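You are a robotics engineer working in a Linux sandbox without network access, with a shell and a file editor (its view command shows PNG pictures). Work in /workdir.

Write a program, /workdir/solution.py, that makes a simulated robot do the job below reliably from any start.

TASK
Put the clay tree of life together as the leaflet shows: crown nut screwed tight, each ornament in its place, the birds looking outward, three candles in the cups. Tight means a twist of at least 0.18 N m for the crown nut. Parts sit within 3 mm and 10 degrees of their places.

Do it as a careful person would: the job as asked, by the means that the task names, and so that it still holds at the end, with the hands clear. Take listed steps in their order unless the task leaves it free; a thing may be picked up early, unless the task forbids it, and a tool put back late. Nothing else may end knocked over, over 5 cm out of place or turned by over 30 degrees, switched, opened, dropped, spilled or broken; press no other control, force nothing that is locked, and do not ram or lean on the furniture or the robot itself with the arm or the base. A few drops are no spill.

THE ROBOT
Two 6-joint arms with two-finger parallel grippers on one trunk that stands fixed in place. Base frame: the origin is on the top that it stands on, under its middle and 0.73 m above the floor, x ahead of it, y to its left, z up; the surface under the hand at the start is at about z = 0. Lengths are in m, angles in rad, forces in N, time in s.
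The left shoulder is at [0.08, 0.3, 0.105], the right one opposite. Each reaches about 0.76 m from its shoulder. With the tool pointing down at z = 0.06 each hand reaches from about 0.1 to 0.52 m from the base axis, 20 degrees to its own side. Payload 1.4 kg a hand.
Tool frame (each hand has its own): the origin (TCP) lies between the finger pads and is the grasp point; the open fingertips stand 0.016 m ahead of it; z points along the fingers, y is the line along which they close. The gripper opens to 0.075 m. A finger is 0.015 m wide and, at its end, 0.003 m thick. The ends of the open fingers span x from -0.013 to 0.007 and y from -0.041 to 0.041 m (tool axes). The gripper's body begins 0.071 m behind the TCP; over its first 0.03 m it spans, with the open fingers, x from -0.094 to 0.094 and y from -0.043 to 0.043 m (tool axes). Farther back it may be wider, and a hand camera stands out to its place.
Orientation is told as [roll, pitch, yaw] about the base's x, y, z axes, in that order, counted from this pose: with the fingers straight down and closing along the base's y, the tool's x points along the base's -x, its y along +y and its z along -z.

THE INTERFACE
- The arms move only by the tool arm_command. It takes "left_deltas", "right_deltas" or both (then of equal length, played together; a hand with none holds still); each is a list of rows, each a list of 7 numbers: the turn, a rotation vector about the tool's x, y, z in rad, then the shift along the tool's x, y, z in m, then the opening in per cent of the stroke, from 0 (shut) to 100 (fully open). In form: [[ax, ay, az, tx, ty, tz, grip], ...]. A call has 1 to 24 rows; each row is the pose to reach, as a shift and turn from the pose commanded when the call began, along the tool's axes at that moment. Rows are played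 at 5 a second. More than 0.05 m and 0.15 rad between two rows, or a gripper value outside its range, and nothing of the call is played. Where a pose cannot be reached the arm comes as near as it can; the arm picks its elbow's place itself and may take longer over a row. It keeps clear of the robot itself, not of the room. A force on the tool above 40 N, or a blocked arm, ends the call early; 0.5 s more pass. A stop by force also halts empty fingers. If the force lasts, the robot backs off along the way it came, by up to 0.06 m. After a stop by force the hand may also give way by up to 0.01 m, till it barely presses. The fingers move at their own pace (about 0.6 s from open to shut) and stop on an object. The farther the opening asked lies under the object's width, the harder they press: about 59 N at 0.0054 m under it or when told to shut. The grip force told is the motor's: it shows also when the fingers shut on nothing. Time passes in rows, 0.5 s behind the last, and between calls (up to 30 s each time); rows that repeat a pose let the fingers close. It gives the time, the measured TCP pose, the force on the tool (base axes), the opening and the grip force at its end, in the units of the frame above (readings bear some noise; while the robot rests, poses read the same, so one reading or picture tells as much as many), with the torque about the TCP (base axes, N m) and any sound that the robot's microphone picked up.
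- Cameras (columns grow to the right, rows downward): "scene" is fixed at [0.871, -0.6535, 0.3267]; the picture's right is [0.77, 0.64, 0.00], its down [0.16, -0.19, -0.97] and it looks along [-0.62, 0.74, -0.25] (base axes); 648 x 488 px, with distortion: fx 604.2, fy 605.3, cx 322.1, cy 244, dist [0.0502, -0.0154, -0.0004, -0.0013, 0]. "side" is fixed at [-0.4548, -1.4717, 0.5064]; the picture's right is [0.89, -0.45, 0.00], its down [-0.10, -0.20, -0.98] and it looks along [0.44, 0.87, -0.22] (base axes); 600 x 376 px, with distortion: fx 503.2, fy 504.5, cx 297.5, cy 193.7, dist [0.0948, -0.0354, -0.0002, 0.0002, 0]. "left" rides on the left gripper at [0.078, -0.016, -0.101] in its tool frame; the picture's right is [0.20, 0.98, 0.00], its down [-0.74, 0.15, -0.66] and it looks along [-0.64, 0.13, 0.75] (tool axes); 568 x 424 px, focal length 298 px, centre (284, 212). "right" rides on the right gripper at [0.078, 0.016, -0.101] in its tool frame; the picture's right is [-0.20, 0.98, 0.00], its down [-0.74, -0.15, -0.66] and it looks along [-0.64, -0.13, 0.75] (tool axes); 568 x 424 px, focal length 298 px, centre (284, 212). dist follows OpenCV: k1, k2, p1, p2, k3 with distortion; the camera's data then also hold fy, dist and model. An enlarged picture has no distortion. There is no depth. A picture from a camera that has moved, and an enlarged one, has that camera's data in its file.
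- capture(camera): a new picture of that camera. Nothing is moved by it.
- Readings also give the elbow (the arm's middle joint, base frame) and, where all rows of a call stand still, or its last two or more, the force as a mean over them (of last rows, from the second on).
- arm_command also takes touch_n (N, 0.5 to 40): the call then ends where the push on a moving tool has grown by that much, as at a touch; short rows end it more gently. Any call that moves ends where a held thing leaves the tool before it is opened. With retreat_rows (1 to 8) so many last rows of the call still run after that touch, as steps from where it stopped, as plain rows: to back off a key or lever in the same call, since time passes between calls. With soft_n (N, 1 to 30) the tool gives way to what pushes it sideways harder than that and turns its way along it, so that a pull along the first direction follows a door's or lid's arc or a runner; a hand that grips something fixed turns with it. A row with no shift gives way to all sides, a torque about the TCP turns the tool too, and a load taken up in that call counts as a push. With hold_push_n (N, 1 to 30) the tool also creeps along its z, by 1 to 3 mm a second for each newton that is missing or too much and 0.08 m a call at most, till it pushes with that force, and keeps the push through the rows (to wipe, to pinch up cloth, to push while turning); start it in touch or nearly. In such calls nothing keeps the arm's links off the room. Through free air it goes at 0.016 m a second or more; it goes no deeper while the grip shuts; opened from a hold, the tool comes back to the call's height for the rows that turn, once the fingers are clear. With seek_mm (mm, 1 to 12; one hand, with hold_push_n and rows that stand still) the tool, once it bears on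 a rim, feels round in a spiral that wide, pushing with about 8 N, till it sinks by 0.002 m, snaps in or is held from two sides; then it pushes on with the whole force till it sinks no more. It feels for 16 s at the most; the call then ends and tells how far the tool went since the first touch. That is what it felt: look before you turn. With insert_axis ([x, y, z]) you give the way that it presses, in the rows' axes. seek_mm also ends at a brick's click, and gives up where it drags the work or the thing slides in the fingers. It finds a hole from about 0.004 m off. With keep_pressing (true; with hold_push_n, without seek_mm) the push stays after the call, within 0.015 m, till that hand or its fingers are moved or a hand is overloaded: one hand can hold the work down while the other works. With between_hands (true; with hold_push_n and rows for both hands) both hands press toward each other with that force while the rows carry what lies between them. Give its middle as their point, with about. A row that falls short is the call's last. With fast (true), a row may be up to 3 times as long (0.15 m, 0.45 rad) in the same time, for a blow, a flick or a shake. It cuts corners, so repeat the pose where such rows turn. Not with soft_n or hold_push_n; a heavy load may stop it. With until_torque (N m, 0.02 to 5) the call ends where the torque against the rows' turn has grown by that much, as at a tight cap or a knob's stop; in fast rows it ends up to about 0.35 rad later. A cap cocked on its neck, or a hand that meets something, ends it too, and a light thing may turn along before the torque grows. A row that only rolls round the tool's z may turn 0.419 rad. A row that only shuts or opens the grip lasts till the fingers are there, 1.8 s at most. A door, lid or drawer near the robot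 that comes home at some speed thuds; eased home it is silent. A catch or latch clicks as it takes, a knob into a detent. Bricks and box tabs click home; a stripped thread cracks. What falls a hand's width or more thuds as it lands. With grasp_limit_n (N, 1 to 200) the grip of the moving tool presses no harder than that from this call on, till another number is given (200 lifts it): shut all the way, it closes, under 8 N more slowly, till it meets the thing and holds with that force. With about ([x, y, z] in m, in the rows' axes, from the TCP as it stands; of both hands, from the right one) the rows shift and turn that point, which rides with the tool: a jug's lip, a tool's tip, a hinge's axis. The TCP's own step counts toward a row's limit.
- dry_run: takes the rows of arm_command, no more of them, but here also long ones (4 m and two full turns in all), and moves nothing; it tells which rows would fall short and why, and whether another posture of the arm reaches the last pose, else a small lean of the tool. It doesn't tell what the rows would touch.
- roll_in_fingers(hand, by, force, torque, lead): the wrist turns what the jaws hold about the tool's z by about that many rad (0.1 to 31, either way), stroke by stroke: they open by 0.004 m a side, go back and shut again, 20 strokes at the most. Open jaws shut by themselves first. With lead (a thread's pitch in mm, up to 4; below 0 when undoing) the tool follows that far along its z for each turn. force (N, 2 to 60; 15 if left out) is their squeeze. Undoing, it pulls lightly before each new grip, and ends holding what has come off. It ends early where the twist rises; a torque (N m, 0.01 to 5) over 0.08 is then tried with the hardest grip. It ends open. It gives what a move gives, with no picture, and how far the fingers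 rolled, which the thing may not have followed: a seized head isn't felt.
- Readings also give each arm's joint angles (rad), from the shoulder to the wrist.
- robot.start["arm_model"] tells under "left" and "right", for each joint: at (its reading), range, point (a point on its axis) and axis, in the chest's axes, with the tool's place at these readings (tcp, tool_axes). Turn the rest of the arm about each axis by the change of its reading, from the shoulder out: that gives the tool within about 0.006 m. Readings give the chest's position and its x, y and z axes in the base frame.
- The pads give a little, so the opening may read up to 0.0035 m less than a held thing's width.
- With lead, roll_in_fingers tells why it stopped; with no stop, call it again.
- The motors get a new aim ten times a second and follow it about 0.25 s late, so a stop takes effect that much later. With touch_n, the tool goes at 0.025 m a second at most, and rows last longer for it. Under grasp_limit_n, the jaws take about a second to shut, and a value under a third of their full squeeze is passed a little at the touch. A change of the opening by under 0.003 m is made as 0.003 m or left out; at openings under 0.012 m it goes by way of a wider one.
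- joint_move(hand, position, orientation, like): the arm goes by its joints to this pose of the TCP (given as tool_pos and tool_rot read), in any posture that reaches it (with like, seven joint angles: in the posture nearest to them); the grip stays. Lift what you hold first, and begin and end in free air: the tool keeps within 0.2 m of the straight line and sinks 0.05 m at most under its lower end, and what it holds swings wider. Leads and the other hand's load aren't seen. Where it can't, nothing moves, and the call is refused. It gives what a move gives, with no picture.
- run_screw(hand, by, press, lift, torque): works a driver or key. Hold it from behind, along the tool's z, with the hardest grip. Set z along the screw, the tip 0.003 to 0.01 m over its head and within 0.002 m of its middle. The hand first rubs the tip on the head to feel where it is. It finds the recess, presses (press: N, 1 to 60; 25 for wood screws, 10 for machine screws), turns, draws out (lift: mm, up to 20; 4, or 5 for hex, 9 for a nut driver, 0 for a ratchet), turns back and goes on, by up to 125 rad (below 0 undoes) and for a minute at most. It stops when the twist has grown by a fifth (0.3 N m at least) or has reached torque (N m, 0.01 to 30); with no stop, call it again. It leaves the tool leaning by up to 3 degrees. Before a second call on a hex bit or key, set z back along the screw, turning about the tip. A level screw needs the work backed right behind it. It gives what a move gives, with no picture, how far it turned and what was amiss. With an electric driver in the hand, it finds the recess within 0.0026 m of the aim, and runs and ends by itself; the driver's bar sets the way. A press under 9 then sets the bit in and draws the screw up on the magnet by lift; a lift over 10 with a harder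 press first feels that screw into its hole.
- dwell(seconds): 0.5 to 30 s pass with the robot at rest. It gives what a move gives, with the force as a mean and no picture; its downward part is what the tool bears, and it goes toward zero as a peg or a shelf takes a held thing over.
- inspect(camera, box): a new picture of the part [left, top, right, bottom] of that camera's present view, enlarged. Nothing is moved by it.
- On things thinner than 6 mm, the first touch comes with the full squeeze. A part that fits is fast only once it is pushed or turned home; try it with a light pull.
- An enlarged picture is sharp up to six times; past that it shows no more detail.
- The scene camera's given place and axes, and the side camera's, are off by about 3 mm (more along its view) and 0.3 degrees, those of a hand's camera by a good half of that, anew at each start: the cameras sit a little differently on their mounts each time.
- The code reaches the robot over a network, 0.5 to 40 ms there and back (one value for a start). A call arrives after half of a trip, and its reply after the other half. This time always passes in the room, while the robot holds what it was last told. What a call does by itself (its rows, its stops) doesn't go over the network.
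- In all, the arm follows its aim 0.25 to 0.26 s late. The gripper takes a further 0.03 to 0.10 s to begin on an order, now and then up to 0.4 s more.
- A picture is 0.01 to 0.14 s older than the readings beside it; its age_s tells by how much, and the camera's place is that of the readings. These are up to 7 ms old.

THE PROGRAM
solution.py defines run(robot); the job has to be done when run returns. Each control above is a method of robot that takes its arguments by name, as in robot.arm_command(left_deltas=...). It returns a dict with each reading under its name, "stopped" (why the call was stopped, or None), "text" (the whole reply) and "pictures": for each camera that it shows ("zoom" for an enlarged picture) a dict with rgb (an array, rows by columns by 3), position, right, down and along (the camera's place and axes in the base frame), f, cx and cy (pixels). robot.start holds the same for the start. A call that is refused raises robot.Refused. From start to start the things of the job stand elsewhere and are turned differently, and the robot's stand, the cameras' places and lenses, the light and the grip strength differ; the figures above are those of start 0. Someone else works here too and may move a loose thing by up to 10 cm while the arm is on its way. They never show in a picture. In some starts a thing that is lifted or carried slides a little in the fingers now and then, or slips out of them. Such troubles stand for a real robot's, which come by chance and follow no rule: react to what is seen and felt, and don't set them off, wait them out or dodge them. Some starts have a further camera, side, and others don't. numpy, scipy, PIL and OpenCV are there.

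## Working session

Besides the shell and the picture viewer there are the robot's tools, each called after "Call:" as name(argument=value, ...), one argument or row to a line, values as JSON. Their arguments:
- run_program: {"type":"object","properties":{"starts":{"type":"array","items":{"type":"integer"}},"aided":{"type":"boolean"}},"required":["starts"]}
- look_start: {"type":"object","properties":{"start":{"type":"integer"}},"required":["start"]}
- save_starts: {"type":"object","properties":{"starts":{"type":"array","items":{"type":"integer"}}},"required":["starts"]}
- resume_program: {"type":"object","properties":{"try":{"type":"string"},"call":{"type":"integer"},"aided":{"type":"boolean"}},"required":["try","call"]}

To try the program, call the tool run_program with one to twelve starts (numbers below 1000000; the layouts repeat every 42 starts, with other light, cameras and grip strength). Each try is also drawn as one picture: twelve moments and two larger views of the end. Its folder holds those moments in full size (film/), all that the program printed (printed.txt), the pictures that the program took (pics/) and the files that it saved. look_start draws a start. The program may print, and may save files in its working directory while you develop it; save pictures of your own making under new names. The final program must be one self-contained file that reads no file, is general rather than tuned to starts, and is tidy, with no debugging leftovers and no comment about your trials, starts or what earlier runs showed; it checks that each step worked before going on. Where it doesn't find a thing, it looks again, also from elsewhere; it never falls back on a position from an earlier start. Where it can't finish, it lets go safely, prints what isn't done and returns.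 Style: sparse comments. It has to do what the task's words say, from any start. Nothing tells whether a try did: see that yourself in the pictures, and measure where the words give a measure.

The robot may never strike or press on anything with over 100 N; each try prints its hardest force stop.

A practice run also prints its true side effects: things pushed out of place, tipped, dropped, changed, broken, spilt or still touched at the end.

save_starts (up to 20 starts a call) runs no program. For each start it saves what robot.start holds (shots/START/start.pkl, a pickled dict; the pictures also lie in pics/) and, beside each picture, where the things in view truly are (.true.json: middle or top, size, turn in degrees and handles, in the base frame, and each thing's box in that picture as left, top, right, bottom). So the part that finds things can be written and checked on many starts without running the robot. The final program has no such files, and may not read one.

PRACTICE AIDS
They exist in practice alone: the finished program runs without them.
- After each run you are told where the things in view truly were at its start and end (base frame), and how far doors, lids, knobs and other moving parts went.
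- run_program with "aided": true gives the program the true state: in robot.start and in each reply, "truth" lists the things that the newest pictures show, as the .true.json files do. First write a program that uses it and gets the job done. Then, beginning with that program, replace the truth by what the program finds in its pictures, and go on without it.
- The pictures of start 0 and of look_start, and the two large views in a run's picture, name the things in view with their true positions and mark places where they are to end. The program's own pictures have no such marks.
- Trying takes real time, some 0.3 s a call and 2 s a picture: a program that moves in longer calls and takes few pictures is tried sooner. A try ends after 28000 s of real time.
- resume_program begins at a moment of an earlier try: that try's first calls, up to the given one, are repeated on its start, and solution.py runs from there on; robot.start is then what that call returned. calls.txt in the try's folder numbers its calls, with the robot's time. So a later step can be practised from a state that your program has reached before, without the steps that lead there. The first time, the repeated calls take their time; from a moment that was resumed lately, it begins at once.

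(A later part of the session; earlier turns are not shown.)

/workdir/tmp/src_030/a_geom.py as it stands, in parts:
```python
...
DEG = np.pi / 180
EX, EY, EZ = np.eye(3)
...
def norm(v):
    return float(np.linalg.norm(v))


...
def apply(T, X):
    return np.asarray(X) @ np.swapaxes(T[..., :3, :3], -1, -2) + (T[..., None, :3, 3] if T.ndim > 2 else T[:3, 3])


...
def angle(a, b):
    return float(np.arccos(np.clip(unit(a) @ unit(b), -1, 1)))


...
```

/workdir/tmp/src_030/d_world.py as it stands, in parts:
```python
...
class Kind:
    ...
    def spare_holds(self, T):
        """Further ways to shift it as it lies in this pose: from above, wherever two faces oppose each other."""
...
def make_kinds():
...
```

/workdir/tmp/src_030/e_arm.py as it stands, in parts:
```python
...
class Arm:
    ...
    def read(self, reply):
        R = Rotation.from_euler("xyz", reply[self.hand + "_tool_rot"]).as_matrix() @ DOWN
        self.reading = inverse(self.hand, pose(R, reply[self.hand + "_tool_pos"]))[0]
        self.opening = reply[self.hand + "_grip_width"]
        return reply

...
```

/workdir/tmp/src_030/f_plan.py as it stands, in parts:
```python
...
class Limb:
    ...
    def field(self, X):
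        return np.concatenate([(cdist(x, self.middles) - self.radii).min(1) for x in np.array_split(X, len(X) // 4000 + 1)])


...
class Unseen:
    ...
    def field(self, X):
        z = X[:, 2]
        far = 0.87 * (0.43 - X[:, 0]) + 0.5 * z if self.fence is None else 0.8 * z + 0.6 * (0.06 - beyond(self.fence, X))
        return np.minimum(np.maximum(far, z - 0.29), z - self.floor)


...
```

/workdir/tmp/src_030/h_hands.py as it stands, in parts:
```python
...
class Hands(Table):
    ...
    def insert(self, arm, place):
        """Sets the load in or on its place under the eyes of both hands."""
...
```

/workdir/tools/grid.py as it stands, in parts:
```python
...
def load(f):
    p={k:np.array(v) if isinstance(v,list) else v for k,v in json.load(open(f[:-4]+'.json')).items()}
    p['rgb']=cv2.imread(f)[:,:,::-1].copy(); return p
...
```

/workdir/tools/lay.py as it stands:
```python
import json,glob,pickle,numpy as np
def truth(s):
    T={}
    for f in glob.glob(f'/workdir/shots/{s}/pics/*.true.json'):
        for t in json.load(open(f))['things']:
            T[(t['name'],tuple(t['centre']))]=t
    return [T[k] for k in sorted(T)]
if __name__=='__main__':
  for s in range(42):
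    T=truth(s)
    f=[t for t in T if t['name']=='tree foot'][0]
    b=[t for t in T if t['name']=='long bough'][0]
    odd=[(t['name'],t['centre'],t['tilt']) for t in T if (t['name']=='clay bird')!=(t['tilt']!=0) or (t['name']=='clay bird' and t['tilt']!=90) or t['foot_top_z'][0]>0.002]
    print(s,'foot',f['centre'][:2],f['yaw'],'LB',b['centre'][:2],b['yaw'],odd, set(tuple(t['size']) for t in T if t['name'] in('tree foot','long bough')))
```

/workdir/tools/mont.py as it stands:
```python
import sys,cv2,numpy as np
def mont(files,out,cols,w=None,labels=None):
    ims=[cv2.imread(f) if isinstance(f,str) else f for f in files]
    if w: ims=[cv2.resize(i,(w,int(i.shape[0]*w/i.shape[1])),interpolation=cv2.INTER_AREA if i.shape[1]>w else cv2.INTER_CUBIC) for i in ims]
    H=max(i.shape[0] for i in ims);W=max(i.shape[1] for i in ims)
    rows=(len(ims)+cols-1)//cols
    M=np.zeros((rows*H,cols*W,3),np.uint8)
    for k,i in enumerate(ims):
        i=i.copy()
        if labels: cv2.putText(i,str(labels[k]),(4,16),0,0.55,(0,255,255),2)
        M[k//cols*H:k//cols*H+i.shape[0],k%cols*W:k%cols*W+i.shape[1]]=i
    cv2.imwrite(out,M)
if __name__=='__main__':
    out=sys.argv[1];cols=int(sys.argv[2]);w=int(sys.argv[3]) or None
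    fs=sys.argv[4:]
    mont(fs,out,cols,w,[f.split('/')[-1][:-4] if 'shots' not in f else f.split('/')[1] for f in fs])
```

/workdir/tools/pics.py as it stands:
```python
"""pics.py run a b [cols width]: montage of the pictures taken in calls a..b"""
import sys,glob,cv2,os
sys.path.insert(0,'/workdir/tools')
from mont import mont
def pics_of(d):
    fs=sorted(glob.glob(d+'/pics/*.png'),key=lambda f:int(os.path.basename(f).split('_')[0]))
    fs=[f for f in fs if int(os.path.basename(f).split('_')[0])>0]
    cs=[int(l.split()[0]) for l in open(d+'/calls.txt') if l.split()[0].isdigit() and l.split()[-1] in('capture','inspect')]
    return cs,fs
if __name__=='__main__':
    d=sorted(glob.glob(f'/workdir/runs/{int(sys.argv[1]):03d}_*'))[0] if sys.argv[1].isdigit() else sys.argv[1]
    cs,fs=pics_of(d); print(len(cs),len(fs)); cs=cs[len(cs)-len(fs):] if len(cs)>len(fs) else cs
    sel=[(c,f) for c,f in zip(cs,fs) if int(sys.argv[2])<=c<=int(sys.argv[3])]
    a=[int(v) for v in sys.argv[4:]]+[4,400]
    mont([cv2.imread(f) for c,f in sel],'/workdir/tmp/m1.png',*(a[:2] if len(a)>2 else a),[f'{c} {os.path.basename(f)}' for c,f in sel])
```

View /workdir/tmp/m2.png

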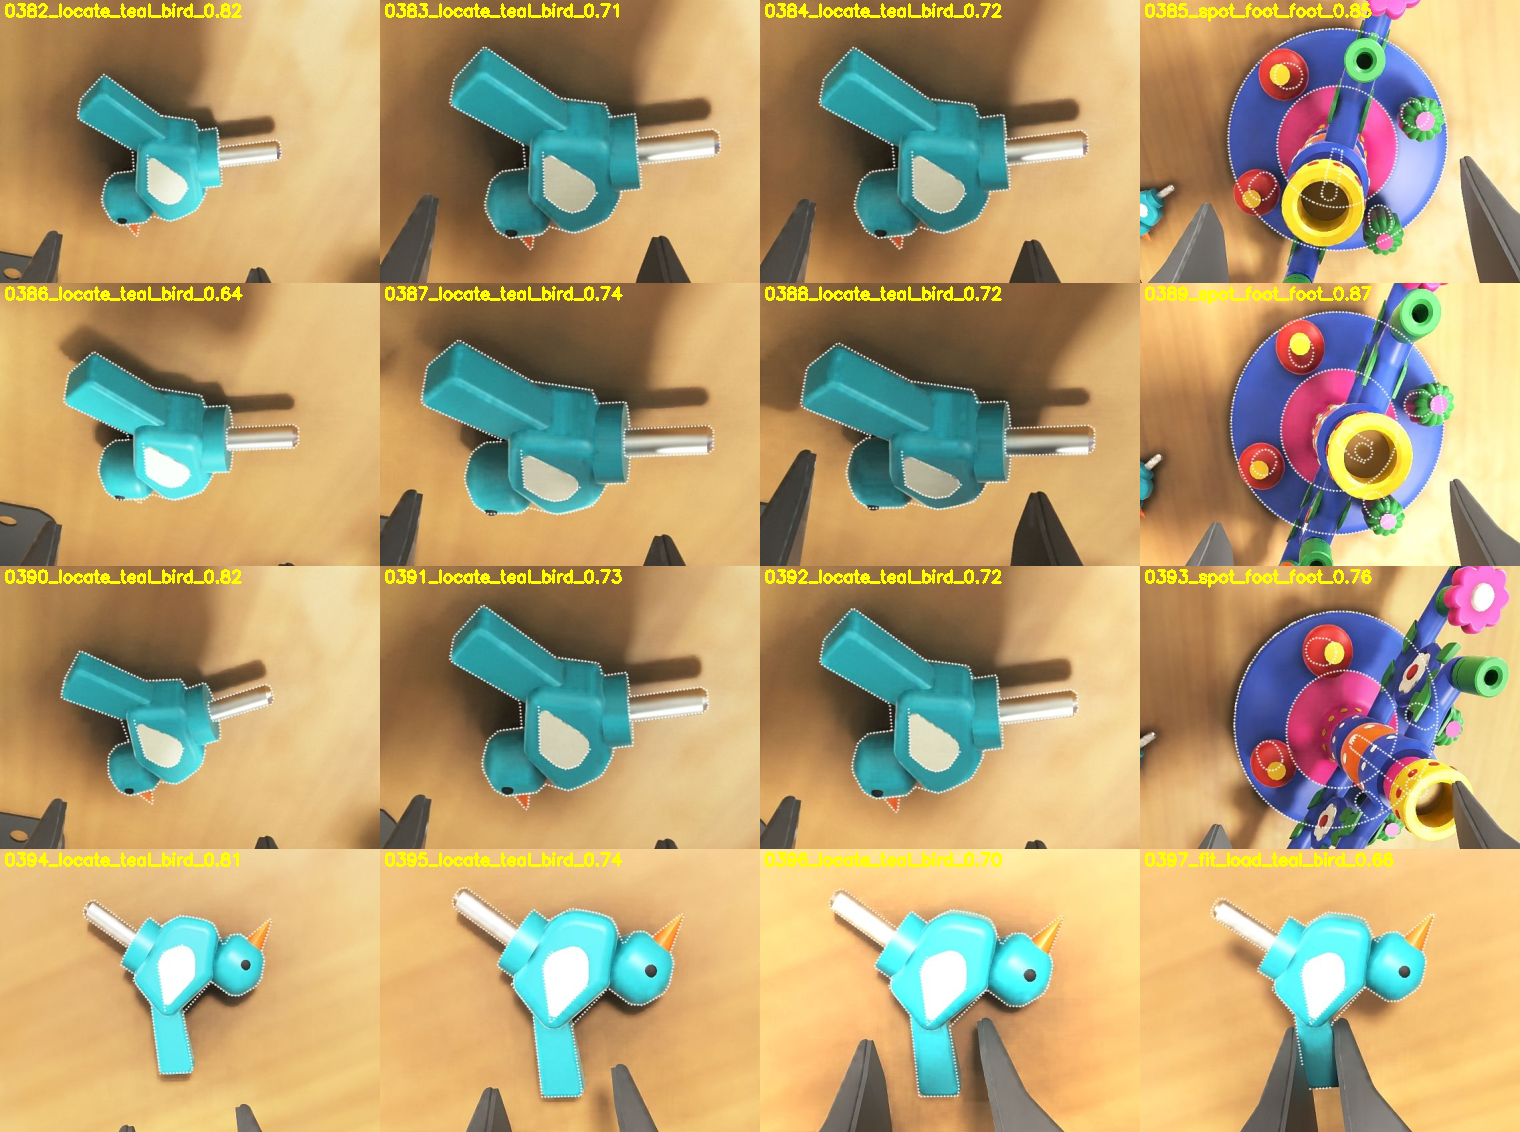

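View /workdir/tmp/m1.png

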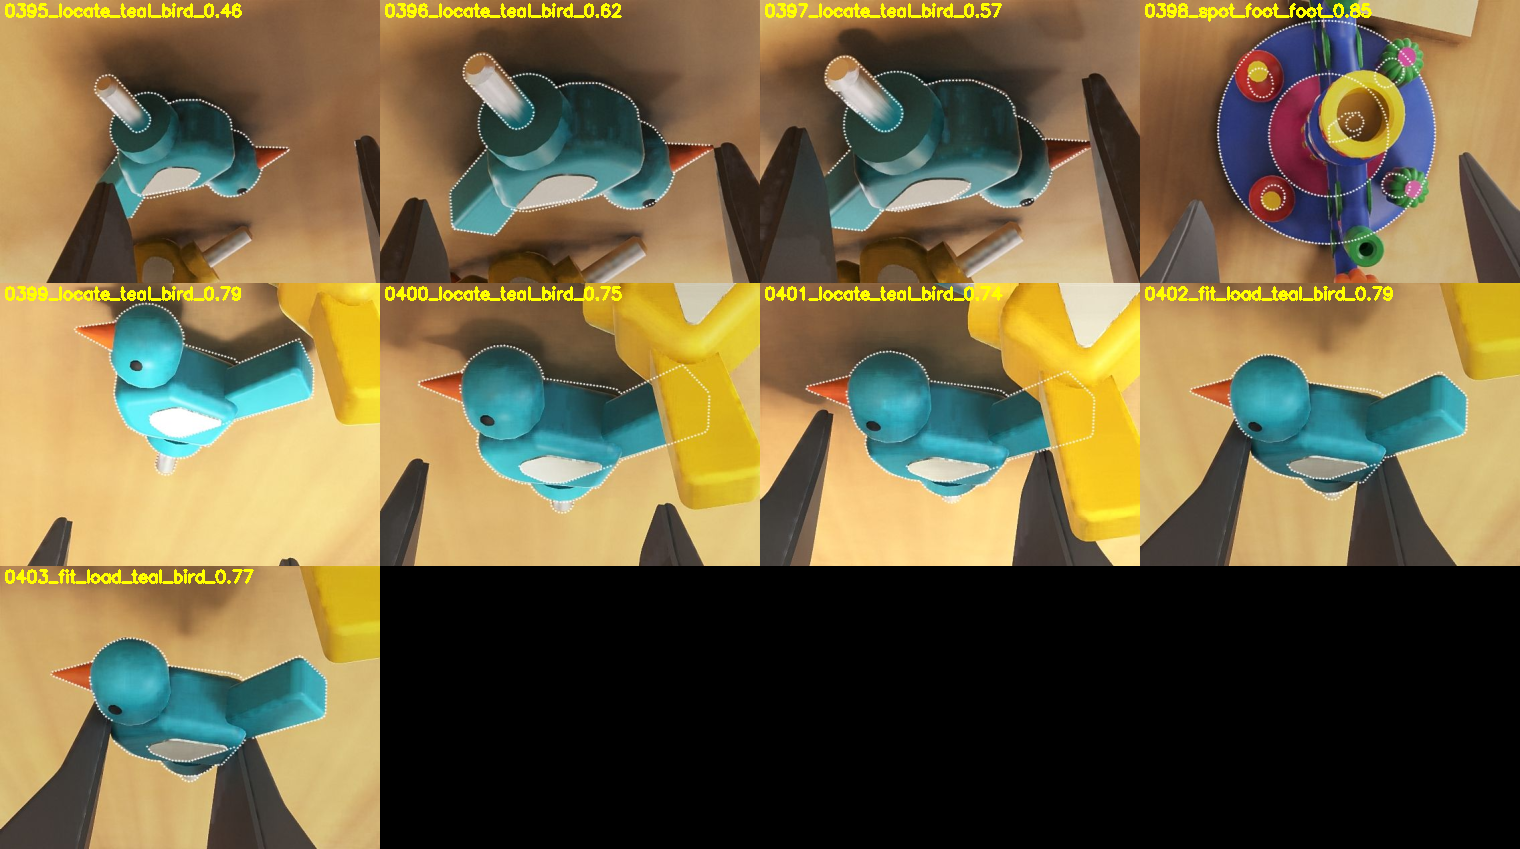

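```bash
cd /workdir && cat > tmp/t8.py <<'EOF'
exec(open('tools/dev.py').read()); exec(open('tools/runs.py').read())
kinds=make_kinds()
for name,rest in (('teal bird',0),('cactus',1),('pomegranate',1),('pink flower',1),('pink flower',2),('candle',1)):
    k=kinds[name]; T=k.rests[rest]
    hs=k.spare_holds(T); print(name,rest,len(hs))
    seen=set()
    for h in hs:
        tool=T@h.grasp; X=apply(inv(h.grasp),k.field.skin)
        b=np.max([X[:, 2] - 0.016, X[:, 0] - 0.006, 0.6 * X[:, 2] - 0.8 * X[:, 0] - 0.014], 0)
        o=X[b<0.001]; lo,hi=o[:,1].min(),o[:,1].max()
        A,B=o[o[:,1]<lo+0.0012],o[o[:,1]>hi-0.0012]
        yaw=round(np.arctan2(tool[1,1],tool[0,1])/DEG)%180; tilt=round(angle(tool[:3,2],-EZ)/DEG)
        if tilt in (0,15) and (yaw,tilt) not in seen and (name=='teal bird' or tilt==0):
            seen.add((yaw,tilt))
            print('  yaw',yaw,'tilt',tilt,'w',round(h.width*1e3),'n',len(A),len(B),'mid apart',round(norm((A.mean(0)-B.mean(0))[::2])*1e3,1),apply(h.grasp,A.mean(0))*1e3,apply(h.grasp,B.mean(0))*1e3,round(h.awkward,2))
EOF
python tmp/t8.py; grep -h "carry.*free spot" -A4 runs/02[0-9]_*/log.txt runs/030_*/log.txt | grep "carry\|pinch " | cut -c1-120 | paste - - | awk '{print}' | sed 's/\[[^]]*\]//g' | cut -c1-200 | tail -n 50
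```

```text
teal bird 0 139
  yaw 90 tilt 0 w 28 n 73 51 mid apart 1.3 [11.04  0.13 46.36] [ 9.76  0.43 20.63] 1.3
  yaw 90 tilt 15 w 32 n 93 50 mid apart 5.1 [ 9.98  0.21 46.31] [ 5.03  1.62 15.34] 1.51
  yaw 105 tilt 15 w 50 n 51 21 mid apart 0.2 [11.94 -0.   46.43] [-0.65  0.04  0.33] 2.12
  yaw 105 tilt 0 w 50 n 49 21 mid apart 0.1 [11.82  0.07 46.47] [-0.65  0.04  0.33] 1.95
  yaw 120 tilt 15 w 38 n 39 10 mid apart 0.6 [12.86  0.67 46.15] [-5.15  0.3  14.  ] 1.76
  yaw 120 tilt 0 w 38 n 29 25 mid apart 0.1 [12.28  0.87 46.41] [-5.83  0.88 15.28] 1.55
  yaw 135 tilt 0 w 34 n 41 18 mid apart 2.5 [14.65  0.39 45.12] [-7.66  2.02 20.06] 1.47
  yaw 135 tilt 15 w 34 n 39 37 mid apart 2.0 [14.68  0.57 45.1 ] [-7.77  2.07 20.81] 1.54
  yaw 165 tilt 15 w 24 n 36 77 mid apart 2.5 [14.39  0.99 28.86] [-7.84  0.85 20.36] 1.23
  yaw 165 tilt 0 w 24 n 60 103 mid apart 2.1 [14.27  0.33 29.37] [-8.11  0.32 21.16] 1.06
  yaw 0 tilt 15 w 4 n 86 85 mid apart 0.2 [ 1.87 -0.2   6.08] [-1.83 -0.06  6.14] 1.53
  yaw 0 tilt 0 w 14 n 53 49 mid apart 0.4 [ 5.98  0.18 16.36] [-6.12 -0.2  16.35] 1.24
  yaw 15 tilt 15 w 6 n 21 12 mid apart 1.3 [ 2.07 -0.25  1.9 ] [-2.38  0.13  4.33] 1.65
  yaw 15 tilt 0 w 6 n 23 15 mid apart 1.3 [ 2.1  -0.2   2.17] [-2.22  0.13  4.67] 1.48
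  yaw 30 tilt 15 w 40 n 39 47 mid apart 0.9 [11.17  1.18 21.62] [-22.98   0.52  40.62] 1.68
  yaw 30 tilt 0 w 40 n 62 59 mid apart 1.4 [11.63  0.49 22.39] [-22.84  -0.06  40.81] 1.51
  yaw 45 tilt 15 w 40 n 33 39 mid apart 0.4 [ 7.03  0.41 16.33] [-20.65  -0.02  44.08] 1.8
  yaw 45 tilt 0 w 22 n 15 52 mid apart 9.6 [11.72  3.2  22.13] [ 3.58  0.82 43.4 ] 1.36
  yaw 60 tilt 15 w 50 n 19 16 mid apart 4.7 [0.98 0.01 0.42] [-19.55  -0.2   45.44] 2.24
  yaw 60 tilt 0 w 50 n 18 16 mid apart 4.7 [1.06 0.08 0.44] [-19.55  -0.2   45.44] 2.08
  yaw 75 tilt 0 w 28 n 31 50 mid apart 5.6 [ 9.58  2.12 20.39] [ 7.95 -0.04 46.4 ] 1.36
  yaw 75 tilt 15 w 26 n 34 47 mid apart 5.2 [ 9.86  1.98 20.68] [ 8.    0.18 46.43] 1.47
cactus 1 116
  yaw 90 tilt 0 w 54 n 124 36 mid apart 0.9 [ 0.    0.   53.68] [-0.    0.    0.56] 2.2
  yaw 105 tilt 0 w 42 n 42 46 mid apart 1.7 [ 2.29  0.14 53.95] [-6.8   0.7  15.28] 1.85
  yaw 120 tilt 0 w 40 n 24 18 mid apart 7.5 [ 3.5  -0.   53.92] [-9.72  2.33 17.28] 1.84
  yaw 135 tilt 0 w 36 n 34 48 mid apart 8.8 [ 9.91  0.   46.76] [-8.62  0.13 15.87] 1.36
  yaw 150 tilt 0 w 32 n 10 16 mid apart 4.5 [12.1  0.  37.4] [-11.5    0.    18.63] 1.12
  yaw 165 tilt 0 w 28 n 14 16 mid apart 2.8 [12.21  0.   29.57] [-12.13   0.    20.12] 1.12
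  yaw 0 tilt 0 w 24 n 98 98 mid apart 0.0 [11.83 -0.   26.33] [-11.83   0.    26.33] 1.0
  yaw 15 tilt 0 w 28 n 16 14 mid apart 2.8 [12.12  0.   20.12] [-12.21  -0.    29.57] 1.12
  yaw 30 tilt 0 w 32 n 16 10 mid apart 4.5 [11.5   0.   18.62] [-12.1   0.   37.4] 1.12
  yaw 45 tilt 0 w 36 n 48 34 mid apart 8.8 [ 8.63  0.13 15.87] [-9.91  0.   46.76] 1.36
  yaw 60 tilt 0 w 40 n 18 24 mid apart 7.5 [ 9.72  2.33 17.28] [-3.5  -0.   53.92] 1.84
  yaw 75 tilt 0 w 42 n 46 42 mid apart 1.7 [ 6.8   0.7  15.28] [-2.29  0.14 53.95] 1.85
pomegranate 1 140
  yaw 90 tilt 0 w 30 n 36 92 mid apart 0.5 [-0.72 -3.47 43.89] [-0.98  7.8  17.09] 1.32
  yaw 105 tilt 0 w 32 n 20 67 mid apart 0.5 [ 2.6  -3.5  43.95] [-4.76  6.9  17.12] 1.3
  yaw 120 tilt 0 w 32 n 14 65 mid apart 2.9 [ 3.86 -2.79 43.93] [-8.89  5.75 18.4 ] 1.24
  yaw 135 tilt 0 w 30 n 68 50 mid apart 3.8 [10.69 -3.69 34.69] [-11.26   4.12  19.42] 1.06
  yaw 150 tilt 0 w 30 n 52 47 mid apart 1.0 [12.62 -2.27 32.83] [-12.47   2.74  20.43] 1.0
  yaw 165 tilt 0 w 30 n 43 53 mid apart 1.4 [13.72 -0.81 30.47] [-13.57   1.06  22.57] 1.0
  yaw 0 tilt 0 w 28 n 127 127 mid apart 0.0 [13.45  0.41 24.75] [-13.45   0.41  24.75] 1.0
  yaw 15 tilt 0 w 30 n 53 43 mid apart 1.4 [13.57  1.06 22.57] [-13.72  -0.81  30.47] 1.0
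  yaw 30 tilt 0 w 30 n 47 52 mid apart 1.0 [12.47  2.74 20.43] [-12.62  -2.27  32.83] 1.0
  yaw 45 tilt 0 w 30 n 50 68 mid apart 3.8 [11.26  4.12 19.42] [-10.69  -3.69  34.69] 1.06
  yaw 60 tilt 0 w 32 n 65 14 mid apart 2.9 [ 8.89  5.75 18.4 ] [-3.86 -2.79 43.93] 1.24
  yaw 75 tilt 0 w 32 n 67 20 mid apart 0.5 [ 4.76  6.9  17.12] [-2.6  -3.5  43.95] 1.3
pink flower 1 100
  yaw 120 tilt 0 w 28 n 20 46 mid apart 9.4 [ 9.85 -9.95 31.45] [-7.3   7.03 18.65] 1.18
  yaw 150 tilt 0 w 30 n 18 20 mid apart 5.1 [14.2  -1.47 30.78] [-11.05   8.95  22.65] 1.0
  yaw 165 tilt 0 w 32 n 33 20 mid apart 2.7 [14.43 -0.85 29.64] [-14.65   0.5   23.25] 1.12
  yaw 0 tilt 0 w 30 n 44 34 mid apart 0.5 [14.15  0.84 23.93] [-14.59   0.32  23.97] 1.0
  yaw 15 tilt 0 w 32 n 24 25 mid apart 2.7 [14.41  0.87 23.29] [-14.94  -0.5   29.68] 1.13
  yaw 30 tilt 0 w 30 n 19 17 mid apart 4.8 [11.17  8.7  22.53] [-14.59  -1.18  30.76] 1.0
  yaw 60 tilt 0 w 28 n 38 21 mid apart 10.1 [ 7.75  7.33 19.03] [-10.16  -9.78  31.43] 1.18
pink flower 2 135
  yaw 90 tilt 0 w 36 n 81 31 mid apart 0.6 [ 0.12  1.16 34.62] [-0.14 -0.14  0.58] 1.26
  yaw 105 tilt 0 w 36 n 101 22 mid apart 1.3 [ 6.86  1.65 33.27] [-0.57 -0.16  0.41] 1.26
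  yaw 120 tilt 0 w 36 n 34 19 mid apart 3.7 [13.05  0.58 31.62] [-0.83 -0.09  0.42] 1.27
  yaw 135 tilt 0 w 28 n 18 44 mid apart 10.4 [13.53  0.81 31.5 ] [-12.14  -0.03  20.55] 1.3
  yaw 165 tilt 0 w 24 n 25 16 mid apart 3.3 [14.46  0.1  23.88] [-6.36 -0.43 14.88] 1.06
  yaw 0 tilt 0 w 30 n 60 46 mid apart 0.2 [14.18  0.12 24.5 ] [-14.63   0.03  24.63] 1.06
  yaw 15 tilt 0 w 32 n 31 26 mid apart 1.5 [14.47 -0.24 23.65] [-14.88   0.01  29.96] 1.19
  yaw 45 tilt 0 w 28 n 26 13 mid apart 10.6 [12.24  0.01 20.38] [-13.99   0.85  31.62] 1.3
  yaw 60 tilt 0 w 36 n 14 27 mid apart 3.4 [0.84 0.2  0.29] [-13.56   0.59  31.67] 1.29
  yaw 75 tilt 0 w 36 n 19 109 mid apart 1.0 [ 0.49 -0.09  0.32] [-7.26  1.72 33.15] 1.26
candle 1 23
  yaw 0 tilt 0 w 18 n 207 207 mid apart 0.0 [ 8.45  0.24 32.  ] [-8.45  0.24 32.  ] 1.0
  carry pomegranate  tilt 68 left cost 5.21 w 32.0 in part 56 on table 33 -> free spot [ 173.6 -238.2	    pinch 32.0 -> 26.3 22.1
  carry cactus  tilt 128 left cost 8.89 w 26.000000000000004 in part 99 on table 30 -> free spot [183	    pinch 26.0 -> 22.7 23.0
  carry cactus  tilt 91 left cost 6.0 w 26.000000000000004 in part 106 on table 15 -> free spot [166.	    pinch 26.0 -> 23.9 24.7
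  carry cactus  tilt 91 left cost 6.39 w 26.000000000000004 in part 120 on table 30 -> free spot [	    pinch 26.0 -> 24.7 24.7
  carry orange flower  tilt 180 left cost 20.72 w 28.0 in part 135 on table 45 -> free spot [463.3 28	    pinch 28.0 -> 29.5 24.0
  carry pink flower  tilt 180 left cost 11.13 w 30.0 in part 135 on table 45 -> free spot [185.  275.	    pinch 30.0 -> 29.9 23.9
  carry pomegranate  tilt 147 left cost 7.47 w 30.0 in part 104 on table 45 -> free spot  [call 229 t 335 real 364
  carry cactus  tilt 0 left cost 8.89 w 24.5 in part 30 on table 30 -> free spot  [call 243 t 364 
  carry pomegranate  tilt 151 right cost 7.83 w 30.0 in part 122 on table 30 -> free spot  [call 276 t 422 real 457
  carry pomegranate  tilt 152 right cost 10.41 w 28.0 in part 120 on table 32 -> free spot [151.3 	    pinch 28.0 -> 26.6 22.5
  carry cactus  tilt 91 left cost 6.96 w 42.0 in part 83 on table 18 -> free spot  tilt 96 left cost 6.98 w 40.0 in part 95 on table 15 -> free spot 
    pinch 40.0 -> 34.3 21.1	  carry cactus  tilt 91 right cost 8.06 w 36.00000000000001 in part 70 on table 30 -> free spot [143.
  !! TROUBLE Trouble the fingers did not close as they should   tilt 91 right cost 7.96 w 50.0 in part 97 on table 31 -> free spot [ 198.2 -299.7   1
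  !! TROUBLE Trouble the cactus is not where it was   tilt 91 right cost 8.37 w 26.000000000000004 in part 61 on table 30 -> free spot [ 23
    pinch 26.0 -> 24.1 21.4	  carry short bough  tilt 0 right cost 4.67 w 33.2 in part 20 on table 20 -> free spot [170.3  55.
    pinch 33.2 -> 32.6 33.9	  carry teal bird  tilt 90 right cost 7.38 w 28.0 in part 93 on table 15 -> free spot [ 187.5 -291.2 
    pinch 28.0 -> 26.2 22.3	  carry yellow bird  tilt 90 right cost 7.29 w 14.0 in part 90 on table 0 -> free spot [ 152.3 -224.7
    pinch 14.0 -> 12.9 22.5	  carry yellow bird  tilt 90 left cost 7.66 w 28.0 in part 90 on table 0 -> free spot [ 185.1 -106.3 
    pinch 28.0 -> 27.2 22.0	  carry teal bird  tilt 90 right cost 7.94 w 28.0 in part 88 on table 15 -> free spot [ 447.8 -213.4 
    pinch 28.0 -> 26.2 23.3	  carry teal bird  tilt 90 right cost 7.46 w 26.000000000000004 in part 62 on table 30 -> free spo
    pinch 26.0 -> 24.0 23.3	  carry yellow bird  tilt 90 left cost 7.27 w 24.0 in part 90 on table 0 -> free spot [135.   -5.7   
    pinch 24.0 -> 24.0 21.8	  carry teal bird  tilt 90 left cost 8.14 w 32.0 in part 89 on table 30 -> free spot [207.7 414.    7
    pinch 32.0 -> 31.7 20.6	  carry teal bird  tilt 90 left cost 9.5 w 26.000000000000004 in part 105 on table 15 -> free spot [1
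  !! TROUBLE Trouble the teal bird is not where it was   tilt 4 left cost 10.52 w 14.0 in part 30 on table 30 -> free spot [409.6 194.3   0
  !! TROUBLE Trouble the teal bird is not where it was   tilt 135 left cost 18.42 w 20.0 in part 125 on table 15 -> free spot [399.3 309.  
  !! TROUBLE Trouble the teal bird is not where it was   tilt 90 left cost 8.52 w 20.0 in part 90 on table 0 -> free spot [337.6 197.2   7.
  !! TROUBLE Trouble the teal bird is not where it was   tilt 1 left cost 11.08 w 14.0 in part 30 on table 30 -> free spot [386.5 276.4   0
  !! TROUBLE Trouble the teal bird is not where it was   tilt 5 left cost 11.46 w 14.0 in part 30 on table 27 -> free spot [402.8 222.8   0
  !! TROUBLE Trouble the teal bird is not where it was   tilt 41 left cost 13.77 w 12.0 in part 35 on table 15 -> free spot [337.6 326.9   
  !! TROUBLE Trouble the teal bird is not where it was   tilt 9 left cost 11.49 w 14.0 in part 45 on table 36 -> free spot [385.  226.1   0
  !! TROUBLE Trouble the teal bird is not where it was   tilt 147 right cost 9.0 w 28.0 in part 105 on table 43 -> free spot [ 176.  -
    pinch 28.0 -> 26.8 21.5	  carry pomegranate  tilt 95 right cost 5.99 w 28.0 in part 75 on table 20 -> free spot [ 174.5 -3
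    pinch 28.0 -> 26.6 21.6	  carry cactus  tilt 91 right cost 8.53 w 24.0 in part 76 on table 15 -> free spot [ 455.9 -115.3 
    pinch 24.0 -> 23.8 26.1	  carry cactus  tilt 91 right cost 7.95 w 24.5 in part 90 on table 2 -> free spot [ 192.3 -294.1  
    pinch 24.5 -> 23.6 25.3	  carry long bough  tilt 0 left cost 7.13 w 7.0 in part 40 on table 40 -> free spot [ 459.8 -142.    
    pinch 7.0 -> 6.5 52.9	  carry crown nut  tilt 0 right cost 2.79 w 30.0 in part 20 on table 20 -> free spot [ 386.8 -182.
    pinch 30.0 -> 29.1 21.9	  carry pomegranate  tilt 0 left cost 6.74 w 28.0 in part 40 on table 40 -> free spot [223.6 306.9   
    pinch 28.0 -> 27.5 21.4	  carry cactus  tilt 91 right cost 7.71 w 26.000000000000004 in part 76 on table 15 -> free spot [ 19
    pinch 26.0 -> 23.8 21.9	  carry cactus  tilt 91 right cost 7.1 w 24.5 in part 90 on table 6 -> free spot [ 135.6 -208.8   
    pinch 24.5 -> 23.5 21.5	  carry teal bird  tilt 90 left cost 8.06 w 26.000000000000004 in part 96 on table 15 -> free spot
  !! TROUBLE Trouble the fingers did not close as they should   tilt 90 left cost 8.46 w 26.000000000000004 in part 101 on table 30 -> free spo
  !! TROUBLE Trouble the fingers did not close as they should   tilt 90 left cost 9.23 w 26.000000000000004 in part 96 on table 15 -> free spot
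  !! TROUBLE Trouble the fingers did not close as they should   tilt 90 right cost 7.3 w 22.0 in part 80 on table 15 -> free spot [156.7 124.6   7
    pinch 22.0 -> 20.4 22.5	  carry teal bird  tilt 90 right cost 7.89 w 26.000000000000004 in part 119 on table 30 -> free spot 
  !! TROUBLE Trouble the fingers did not close as they should   tilt 90 left cost 8.25 w 24.0 in part 61 on table 30 -> free spot [244.4 255.9   7
    pinch 24.0 -> 24.2 24.6	  carry candle  tilt 0 right cost 2.66 w 18.000000000000004 in part 20 on table 20 -> free spot [1
    pinch 18.0 -> 17.0 21.0	  carry teal bird  tilt 90 left cost 8.26 w 20.0 in part 102 on table 15 -> free spot [328.4 153.1   
    pinch 20.0 -> 18.4 20.5	  carry yellow bird  tilt 90 left cost 8.52 w 24.0 in part 76 on table 15 -> free spot [457.7 -12.   
    pinch 24.0 -> 24.5 21.2	
```

```bash
cd /workdir && cat > tmp/t9.py <<'EOF'
exec(open('tools/dev.py').read()); exec(open('tools/runs.py').read())
kinds=make_kinds()
for name,k in kinds.items():
    if k.colour is None: continue
    f=k.field; solid=np.argwhere(f.far==0)*f.cell+f.low; c=solid.mean(0)
    E=ConvexHull(k.points).equations
    h=-(E[:,:3]@c+E[:,3])
    foot_=c+h[:,None]*E[:,:3]
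    out=(foot_@E[:,:3].T+E[:,3]).max(1)
    ups=[]
    for i in np.argsort(h):
        if out[i]<1e-4:
            u=-E[i,:3]
            if k.round: u=np.array([0,np.hypot(*u[:2]),u[2]])
            if all(angle(u,v)>0.2 for v,_ in ups): ups.append((u,h[i]))
    print(name,c*1e3,len(k.attitudes))
    for u,hh in ups: print('    tilt',round(angle(u,EZ)/DEG),'az',round(np.arctan2(u[1],u[0])/DEG),'h',round(hh*1e3,1))
EOF
python tmp/t9.py; python - <<'EOF'
import json,glob
for s in range(42):
    fs=glob.glob(f'/workdir/shots/{s}/pics/*.true.json') or glob.glob(f'/workdir/shots/{s}/*.true.json')
    seen={}
    for f in fs:
        d=json.load(open(f))
        for t in (d if isinstance(d,list) else d.get('things',[])):
            if 'bird' in t.get('name',''): seen[tuple(t.get('middle'))]=t
    print(s,[ (k[2],v.get('size')) for k,v in seen.items() if k[2]>0.009])
EOF
```

```text
foot [ 0.   -0.   13.31] 12
    tilt 0 az -180 h 13.3
    tilt 118 az 98 h 65.4
    tilt 118 az -98 h 65.4
    tilt 118 az -37 h 65.4
    tilt 118 az -121 h 65.4
    tilt 118 az 37 h 65.4
    tilt 118 az 76 h 65.4
    tilt 118 az -143 h 65.4
    tilt 118 az -172 h 65.4
    tilt 118 az -14 h 65.4
    tilt 118 az 121 h 65.4
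    tilt 118 az -82 h 65.4
    tilt 118 az 172 h 65.4
    tilt 118 az 14 h 65.4
    tilt 118 az -59 h 65.4
    tilt 118 az 149 h 65.4
    tilt 118 az 59 h 65.4
    tilt 86 az 143 h 73.8
    tilt 86 az -82 h 73.8
    tilt 86 az -20 h 73.8
    tilt 86 az -172 h 73.8
    tilt 86 az 59 h 73.8
    tilt 86 az -155 h 73.8
    tilt 86 az 172 h 73.8
    tilt 86 az 42 h 73.8
    tilt 86 az 87 h 73.8
    tilt 86 az -65 h 73.8
    tilt 86 az -121 h 73.8
    tilt 86 az 20 h 73.8
    tilt 86 az 121 h 73.8
    tilt 86 az 104 h 73.8
    tilt 86 az -104 h 73.8
    tilt 86 az -3 h 73.8
    tilt 86 az -42 h 73.8
    tilt 86 az -138 h 73.8
    tilt 180 az 180 h 135.7
long bough [-0.05  0.06 23.31] 36
    tilt 95 az -90 h 17.5
    tilt 95 az 90 h 17.6
    tilt 0 az 180 h 23.3
    tilt 32 az -84 h 27.5
    tilt 180 az -180 h 39.4
short bough [-0.   -0.02 15.42] 36
    tilt 0 az 0 h 15.4
    tilt 90 az 84 h 17.7
    tilt 90 az -84 h 17.8
    tilt 90 az 102 h 17.8
    tilt 90 az -102 h 17.9
    tilt 117 az 90 h 18.5
    tilt 117 az -90 h 18.5
    tilt 59 az 84 h 20.6
    tilt 59 az -84 h 20.6
    tilt 59 az 103 h 20.6
    tilt 59 az -103 h 20.7
    tilt 180 az 0 h 26.1
bead [-0. -0. 18.] 27
    tilt 90 az 90 h 17.4
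    tilt 0 az 0 h 18.0
    tilt 180 az 0 h 18.0
crown nut [-0.04 -0.04 18.78] 30
    tilt 90 az 90 h 14.9
    tilt 180 az 0 h 15.2
    tilt 0 az 0 h 18.8
candle [-0.   -0.   32.34] 27
    tilt 90 az 90 h 9.0
    tilt 0 az 0 h 32.3
    tilt 180 az 0 h 35.7
pomegranate [-0.   -0.   27.02] 75
    tilt 90 az 90 h 13.9
    tilt 121 az 90 h 14.3
    tilt 61 az 90 h 14.8
    tilt 180 az 0 h 17.0
    tilt 0 az 0 h 27.0
cactus [ 0.   -0.   31.87] 51
    tilt 90 az 90 h 12.1
    tilt 180 az 0 h 22.3
    tilt 0 az 0 h 31.9
pink flower [-0.03 -0.03 25.1 ] 78
    tilt 180 az 0 h 10.3
    tilt 163 az 90 h 10.6
    tilt 61 az 90 h 13.9
    tilt 90 az 90 h 14.4
    tilt 0 az 0 h 25.1
orange flower [-0.03 -0.03 25.1 ] 78
    tilt 180 az 0 h 10.3
    tilt 163 az 90 h 10.6
    tilt 61 az 90 h 13.9
    tilt 90 az 90 h 14.4
    tilt 0 az 0 h 25.1
teal bird [ 0.73 -0.1  29.73] 168
    tilt 90 az 90 h 7.1
    tilt 90 az -90 h 7.3
    tilt 64 az 154 h 14.1
    tilt 64 az -154 h 14.2
    tilt 61 az 180 h 15.3
    tilt 60 az 0 h 17.2
    tilt 177 az 0 h 17.2
    tilt 128 az 0 h 25.7
    tilt 0 az 180 h 29.7
yellow bird [ 0.73 -0.1  29.73] 168
    tilt 90 az 90 h 7.1
    tilt 90 az -90 h 7.3
    tilt 64 az 154 h 14.1
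    tilt 64 az -154 h 14.2
    tilt 61 az 180 h 15.3
    tilt 60 az 0 h 17.2
    tilt 177 az 0 h 17.2
    tilt 128 az 0 h 25.7
    tilt 0 az 180 h 29.7Traceback (most recent call last):
  File "<stdin>", line 8, in <module>
TypeError: 'NoneType' object is not iterable
```

```bash
cd /workdir && ls shots/16 shots/16/pics; python - <<'EOF'
import json,glob
for s in range(42):
    fs=glob.glob(f'/workdir/shots/{s}/**/*.true.json',recursive=True)
    seen={}
    for f in fs:
        d=json.load(open(f))
        for t in (d if isinstance(d,list) else d.get('things',[])):
            p=t.get('middle') or t.get('top')
            seen[(t['name'],tuple(p))]=t
    norm={'clay bird':(0.007,),'clay cactus':(0.026,0.012),'clay pomegranate':(0.02,),'clay flower':(0.016,),'purple candle':(0.034,0.009),'trunk bead':(0.018,),'short bough':(0.021,),'long bough':(0.031,),'crown nut':(0.017,),'tree foot':(0.075,)}
    print(s,[(k[0],k[1]) for k,v in seen.items() if k[0] in norm and round(k[1][2],3) not in norm[k[0]]])
EOF
sed -n 1,45p tools/fake.py | cut -c1-260; sed -n 86,96p tools/fake.py | cut -c1-300
```

```text
shots/16:
pics
start.pkl

shots/16/pics:
000_left.json
000_left.png
000_left.true.json
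000_right.json
000_right.png
000_right.true.json
000_scene.json
000_scene.png
000_scene.true.json
000_side.json
000_side.png
000_side.true.json
# kinematic stand-in for the robot, for logic tests. exec after the solution's source.
import pickle,sys
sys.path.insert(0,'/workdir/tools')
from lay import truth as _truth
_RGB={BLUE:(50,65,140),PINK:(200,55,105),GREEN:(45,115,55),RED:(180,45,38),ORANGE:(215,85,30),YELLOW:(200,180,50),TEAL:(50,135,140),PURPLE:(105,45,150),WOOD:(225,200,150),GREY:(215,215,210),DARK:(35,35,35),METAL:(130,125,115)}
_N={'tree foot':'foot','long bough':'long bough','short bough':'short bough','clay pomegranate':'pomegranate','clay cactus':'cactus','clay flower':['pink flower','orange flower'],'clay bird':['teal bird','yellow bird'],'purple candle':'candle','trunk bead':'be
def finger0(side,_c={}):
    cuts = [(16, -5.5, 6, 2.2), (-16, -30, 8, 6.5), (-32, -44, 9.5, 12), (-50, -88, 12, 22), (-62, -94, 14, 28)]
    if side not in _c: _c[side]=[Piece(DARK, [(x, side * y, z) for z, x0, x1, thick in pair for x in (x0, x1) for y in (0, thick)]) for pair in zip(cuts, cuts[1:])]
    return _c[side]
def fake_things(K,s):
    import os
    f=f'/workdir/worlds/{s}.pkl'
    if os.path.exists(f): return [Thing(K[n],T) for n,T in pickle.load(open(f,'rb'))]
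    LEAF=pickle.load(open('/workdir/tmp/leaflets.pkl','rb')); LEAF[0]=(np.array([0.54,0,0]),1); LEAF[13]=(np.array([0.54,-0.3,0]),1)
    out=[]; rng=np.random.default_rng(s); cnt={}
    for t in _truth(s):
        n=_N[t['name']]
        if isinstance(n,list): cnt[t['name']]=i=cnt.get(t['name'],s)+1; n=n[i%2]
        k=K[n]; R=spin(2,t['yaw']*DEG)@spin(0,t['tilt']*DEG*(rng.choice([-1,1]) if 'bird' in n else 1))
        out.append(Thing(k,shifted(k.resting(R),[*t['centre'][:2],0])))
    for n,p in pickle.load(open('/workdir/tmp/racks.pkl','rb'))[s].items():
        for d in sorted(itertools.product(np.arange(-6,7)*.003,repeat=2),key=norm):
            r=Thing(K[n],pose(None,p+[*d,0]))
            if min(distances([r],t.balls[None],0.)[0] for t in out if not(s==24 and 'bird' in t.kind.name and t.pose[2,2]>.9))>0.001: break
        out.append(r)
    return out+[Thing(K['leaflet'],pose(None,[*LEAF[s][0][:2],0]))]
class Fake:
    class Refused(Exception): pass
    def __init__(f,s,K,seed=0,quiet=False,slip=0.0,shove=0.0):
        f.rng=np.random.default_rng(1000*seed+s); f.K=K; f.things=fake_things(K,s); S=pickle.load(open(f'/workdir/shots/{s}/start.pkl','rb'))
        f.t=0; f.calls=0; f.pics=0; f.arm={}; f.hits=[]; f.events=[]; f.slip=slip; f.shove=shove; f.turned=0; f.squeeze=0; f.tight=False; f.twist=0
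        class NR:
            start=S
            def capture(_,camera): return S
        for h in HANDS:
            a=Arm(NR(),h); a.assume(FLAWS+FLAW_SPREAD*f.rng.normal(size=24)*np.r_[[.5]*3,[.8]*3,[.5]*18]); a.cmd=forward(h,a.reading); a.held=None; f.arm[h]=a
        f.scene=View(S['pictures']['scene'])
        f.start=f.reply(); f.start['pictures']={c:f.capture(c)['pictures'][c] for c in ('left','right','scene')}; f.start['truth']=_truth(s)
    def reply(f,stopped=None):
        r=dict(stopped=stopped,text='',time_s=f.t); f.calls+=1
        for h,a in f.arm.items():
            T=forward(h,a.reading); r[h+'_tool_pos']=T[:3,3].round(4).tolist(); r[h+'_tool_rot']=Rotation.from_matrix(T[:3,:3]@DOWN).as_euler('xyz').round(3).tolist()
            r[h+'_grip_width']=a.opening; r[h+'_ft_force']=r[h+'_mean force']=[0,0,0]; r[h+'_wrist_torque']=[0,0,f.twist]; r[h+'_gripper_force']=0
        return r
                f.carry(t,pose(spin(2,yaw),S[:3,3])); t.host=host; was or f.events.append(('seated',t.kind.name,(e*1e3).round(1).tolist())); return
        low=apply(t.pose,t.kind.points)[:,2].min(); c=t.centre
        if low>0.01: f.events.append(('DROP',t.kind.name,round(low,3))); c=c+f.rng.normal(size=3)*0.02*(t.kind.radius<0.05)
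        else: f.events.append(('table',t.kind.name,round(low,4)))
        up=t.pose[2,:3]; k=t.kind
        if k.round and k.shank>0.012 and (low>0.01 or up[2]<0.999):
            cz=min([r[2,2] for r in k.rests[1:]],key=lambda z:abs(np.arccos(np.clip(z,-1,1))-np.arccos(np.clip(up[2],-1,1)))); u=unit([up[0]+1e-3,up[1],0])*np.sqrt(max(1-cz*cz,0))+[0,0,cz]
        elif 'bird' in k.name: u=EY*np.sign(up[1]+1e-9)
        else: u=EZ if up[2]>0.7 else unit([up[0],up[1],0])
        R=swing(t.pose[:3,:3]@unit(u),EZ)@t.pose[:3,:3]; f.carry(t,shifted(k.resting(R),[c[0],c[1],0]))
    def go(f,a,T,grip=None):Traceback (most recent call last):
  File "<stdin>", line 9, in <module>
TypeError: 'NoneType' object is not iterable
```

```bash
cd /workdir && head -c 900 shots/16/pics/000_scene.true.json; cat tools/lay.py; ls worlds 2>/dev/null
```

```text
{"time_s": 0.0, "things": [{"name": "tree foot", "centre": [0.151, -0.065, 0.075], "size": [0.148, 0.148, 0.149], "yaw": 92.0, "tilt": 0, "foot_top_z": [0.0, 0.149], "box": [374, 213, 439, 279]}, {"name": "long bough", "centre": [0.419, 0.273, 0.031], "size": [0.3, 0.033, 0.064], "yaw": -90.0, "tilt": 0, "foot_top_z": [-0.001, 0.063], "box": [157, 225, 251, 290]}, {"name": "trunk bead", "centre": [0.413, -0.253, 0.018], "size": [0.034, 0.034, 0.036], "yaw": -161.0, "tilt": 0, "foot_top_z": [0.0, 0.036], "box": [379, 133, 394, 151]}, {"name": "short bough", "centre": [0.292, -0.414, 0.021], "size": [0.12, 0.033, 0.042], "yaw": 165.0, "tilt": 0, "foot_top_z": [0.0, 0.042], "box": [451, 115, 481, 155]}, {"name": "clay cactus", "centre": [0.353, 0.312, 0.026], "size": [0.025, 0.025, 0.051], "yaw": -144.0, "tilt": 0, "foot_top_z": [0.0, 0.051], "box": [213, 272, 226, 288]}, {"name": "clay pomimport json,glob,pickle,numpy as np
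def truth(s):
    T={}
    for f in glob.glob(f'/workdir/shots/{s}/pics/*.true.json'):
        for t in json.load(open(f))['things']:
            T[(t['name'],tuple(t['centre']))]=t
    return [T[k] for k in sorted(T)]
if __name__=='__main__':
  for s in range(42):
    T=truth(s)
    f=[t for t in T if t['name']=='tree foot'][0]
    b=[t for t in T if t['name']=='long bough'][0]
    odd=[(t['name'],t['centre'],t['tilt']) for t in T if (t['name']=='clay bird')!=(t['tilt']!=0) or (t['name']=='clay bird' and t['tilt']!=90) or t['foot_top_z'][0]>0.002]
    print(s,'foot',f['centre'][:2],f['yaw'],'LB',b['centre'][:2],b['yaw'],odd, set(tuple(t['size']) for t in T if t['name'] in('tree foot','long bough')))
```

```bash
cd /workdir && python - <<'EOF'
import sys; sys.path.insert(0,'tools')
from lay import truth
for s in range(42):
    T=truth(s)
    odd=[(t['name'][-6:],t['tilt'],t['foot_top_z']) for t in T if (t['name']=='clay bird' and t['tilt']!=90) or (t['name']!='clay bird' and t['tilt'] not in (0,)) or t['foot_top_z'][0]>0.002]
    if odd: print(s,len(T),odd)
EOF
```

```text
2 16 [('cactus', 92, [-0.003, 0.028])]
4 16 [('y bird', 65, [-0.014, 0.044])]
7 16 [('ranate', 68, [-0.011, 0.034])]
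9 16 [('y bird', 67, [-0.013, 0.044]), ('flower', 96, [-0.005, 0.037])]
10 16 [('y bird', 117, [-0.004, 0.032])]
14 16 [('y bird', 84, [-0.004, 0.026]), ('flower', 96, [-0.001, 0.033])]
16 16 [('y bird', 65, [-0.014, 0.044])]
18 16 [('y bird', 74, [-0.008, 0.035]), ('flower', 96, [-0.001, 0.034])]
21 16 [('cactus', 92, [-0.003, 0.027])]
24 16 [('y bird', 0, [0.007, 0.055])]
25 16 [('cactus', 92, [-0.004, 0.029])]
26 16 [('y bird', 71, [-0.01, 0.041])]
29 16 [('candle', 90, [-0.001, 0.019])]
30 16 [('flower', 59, [-0.014, 0.033])]
31 16 [('y bird', 67, [-0.013, 0.044]), ('ranate', 68, [-0.014, 0.038])]
32 16 [('y bird', 65, [-0.014, 0.044])]
33 16 [('cactus', 128, [-0.008, 0.05]), ('flower', 180, [0.0, 0.032]), ('ranate', 68, [-0.011, 0.034])]
37 16 [('ranate', 146, [-0.008, 0.046]), ('candle', 90, [-0.003, 0.021])]
38 16 [('cactus', 92, [-0.005, 0.03])]
40 16 [('y bird', 67, [-0.013, 0.044])]
41 16 [('flower', 96, [-0.007, 0.039])]
```

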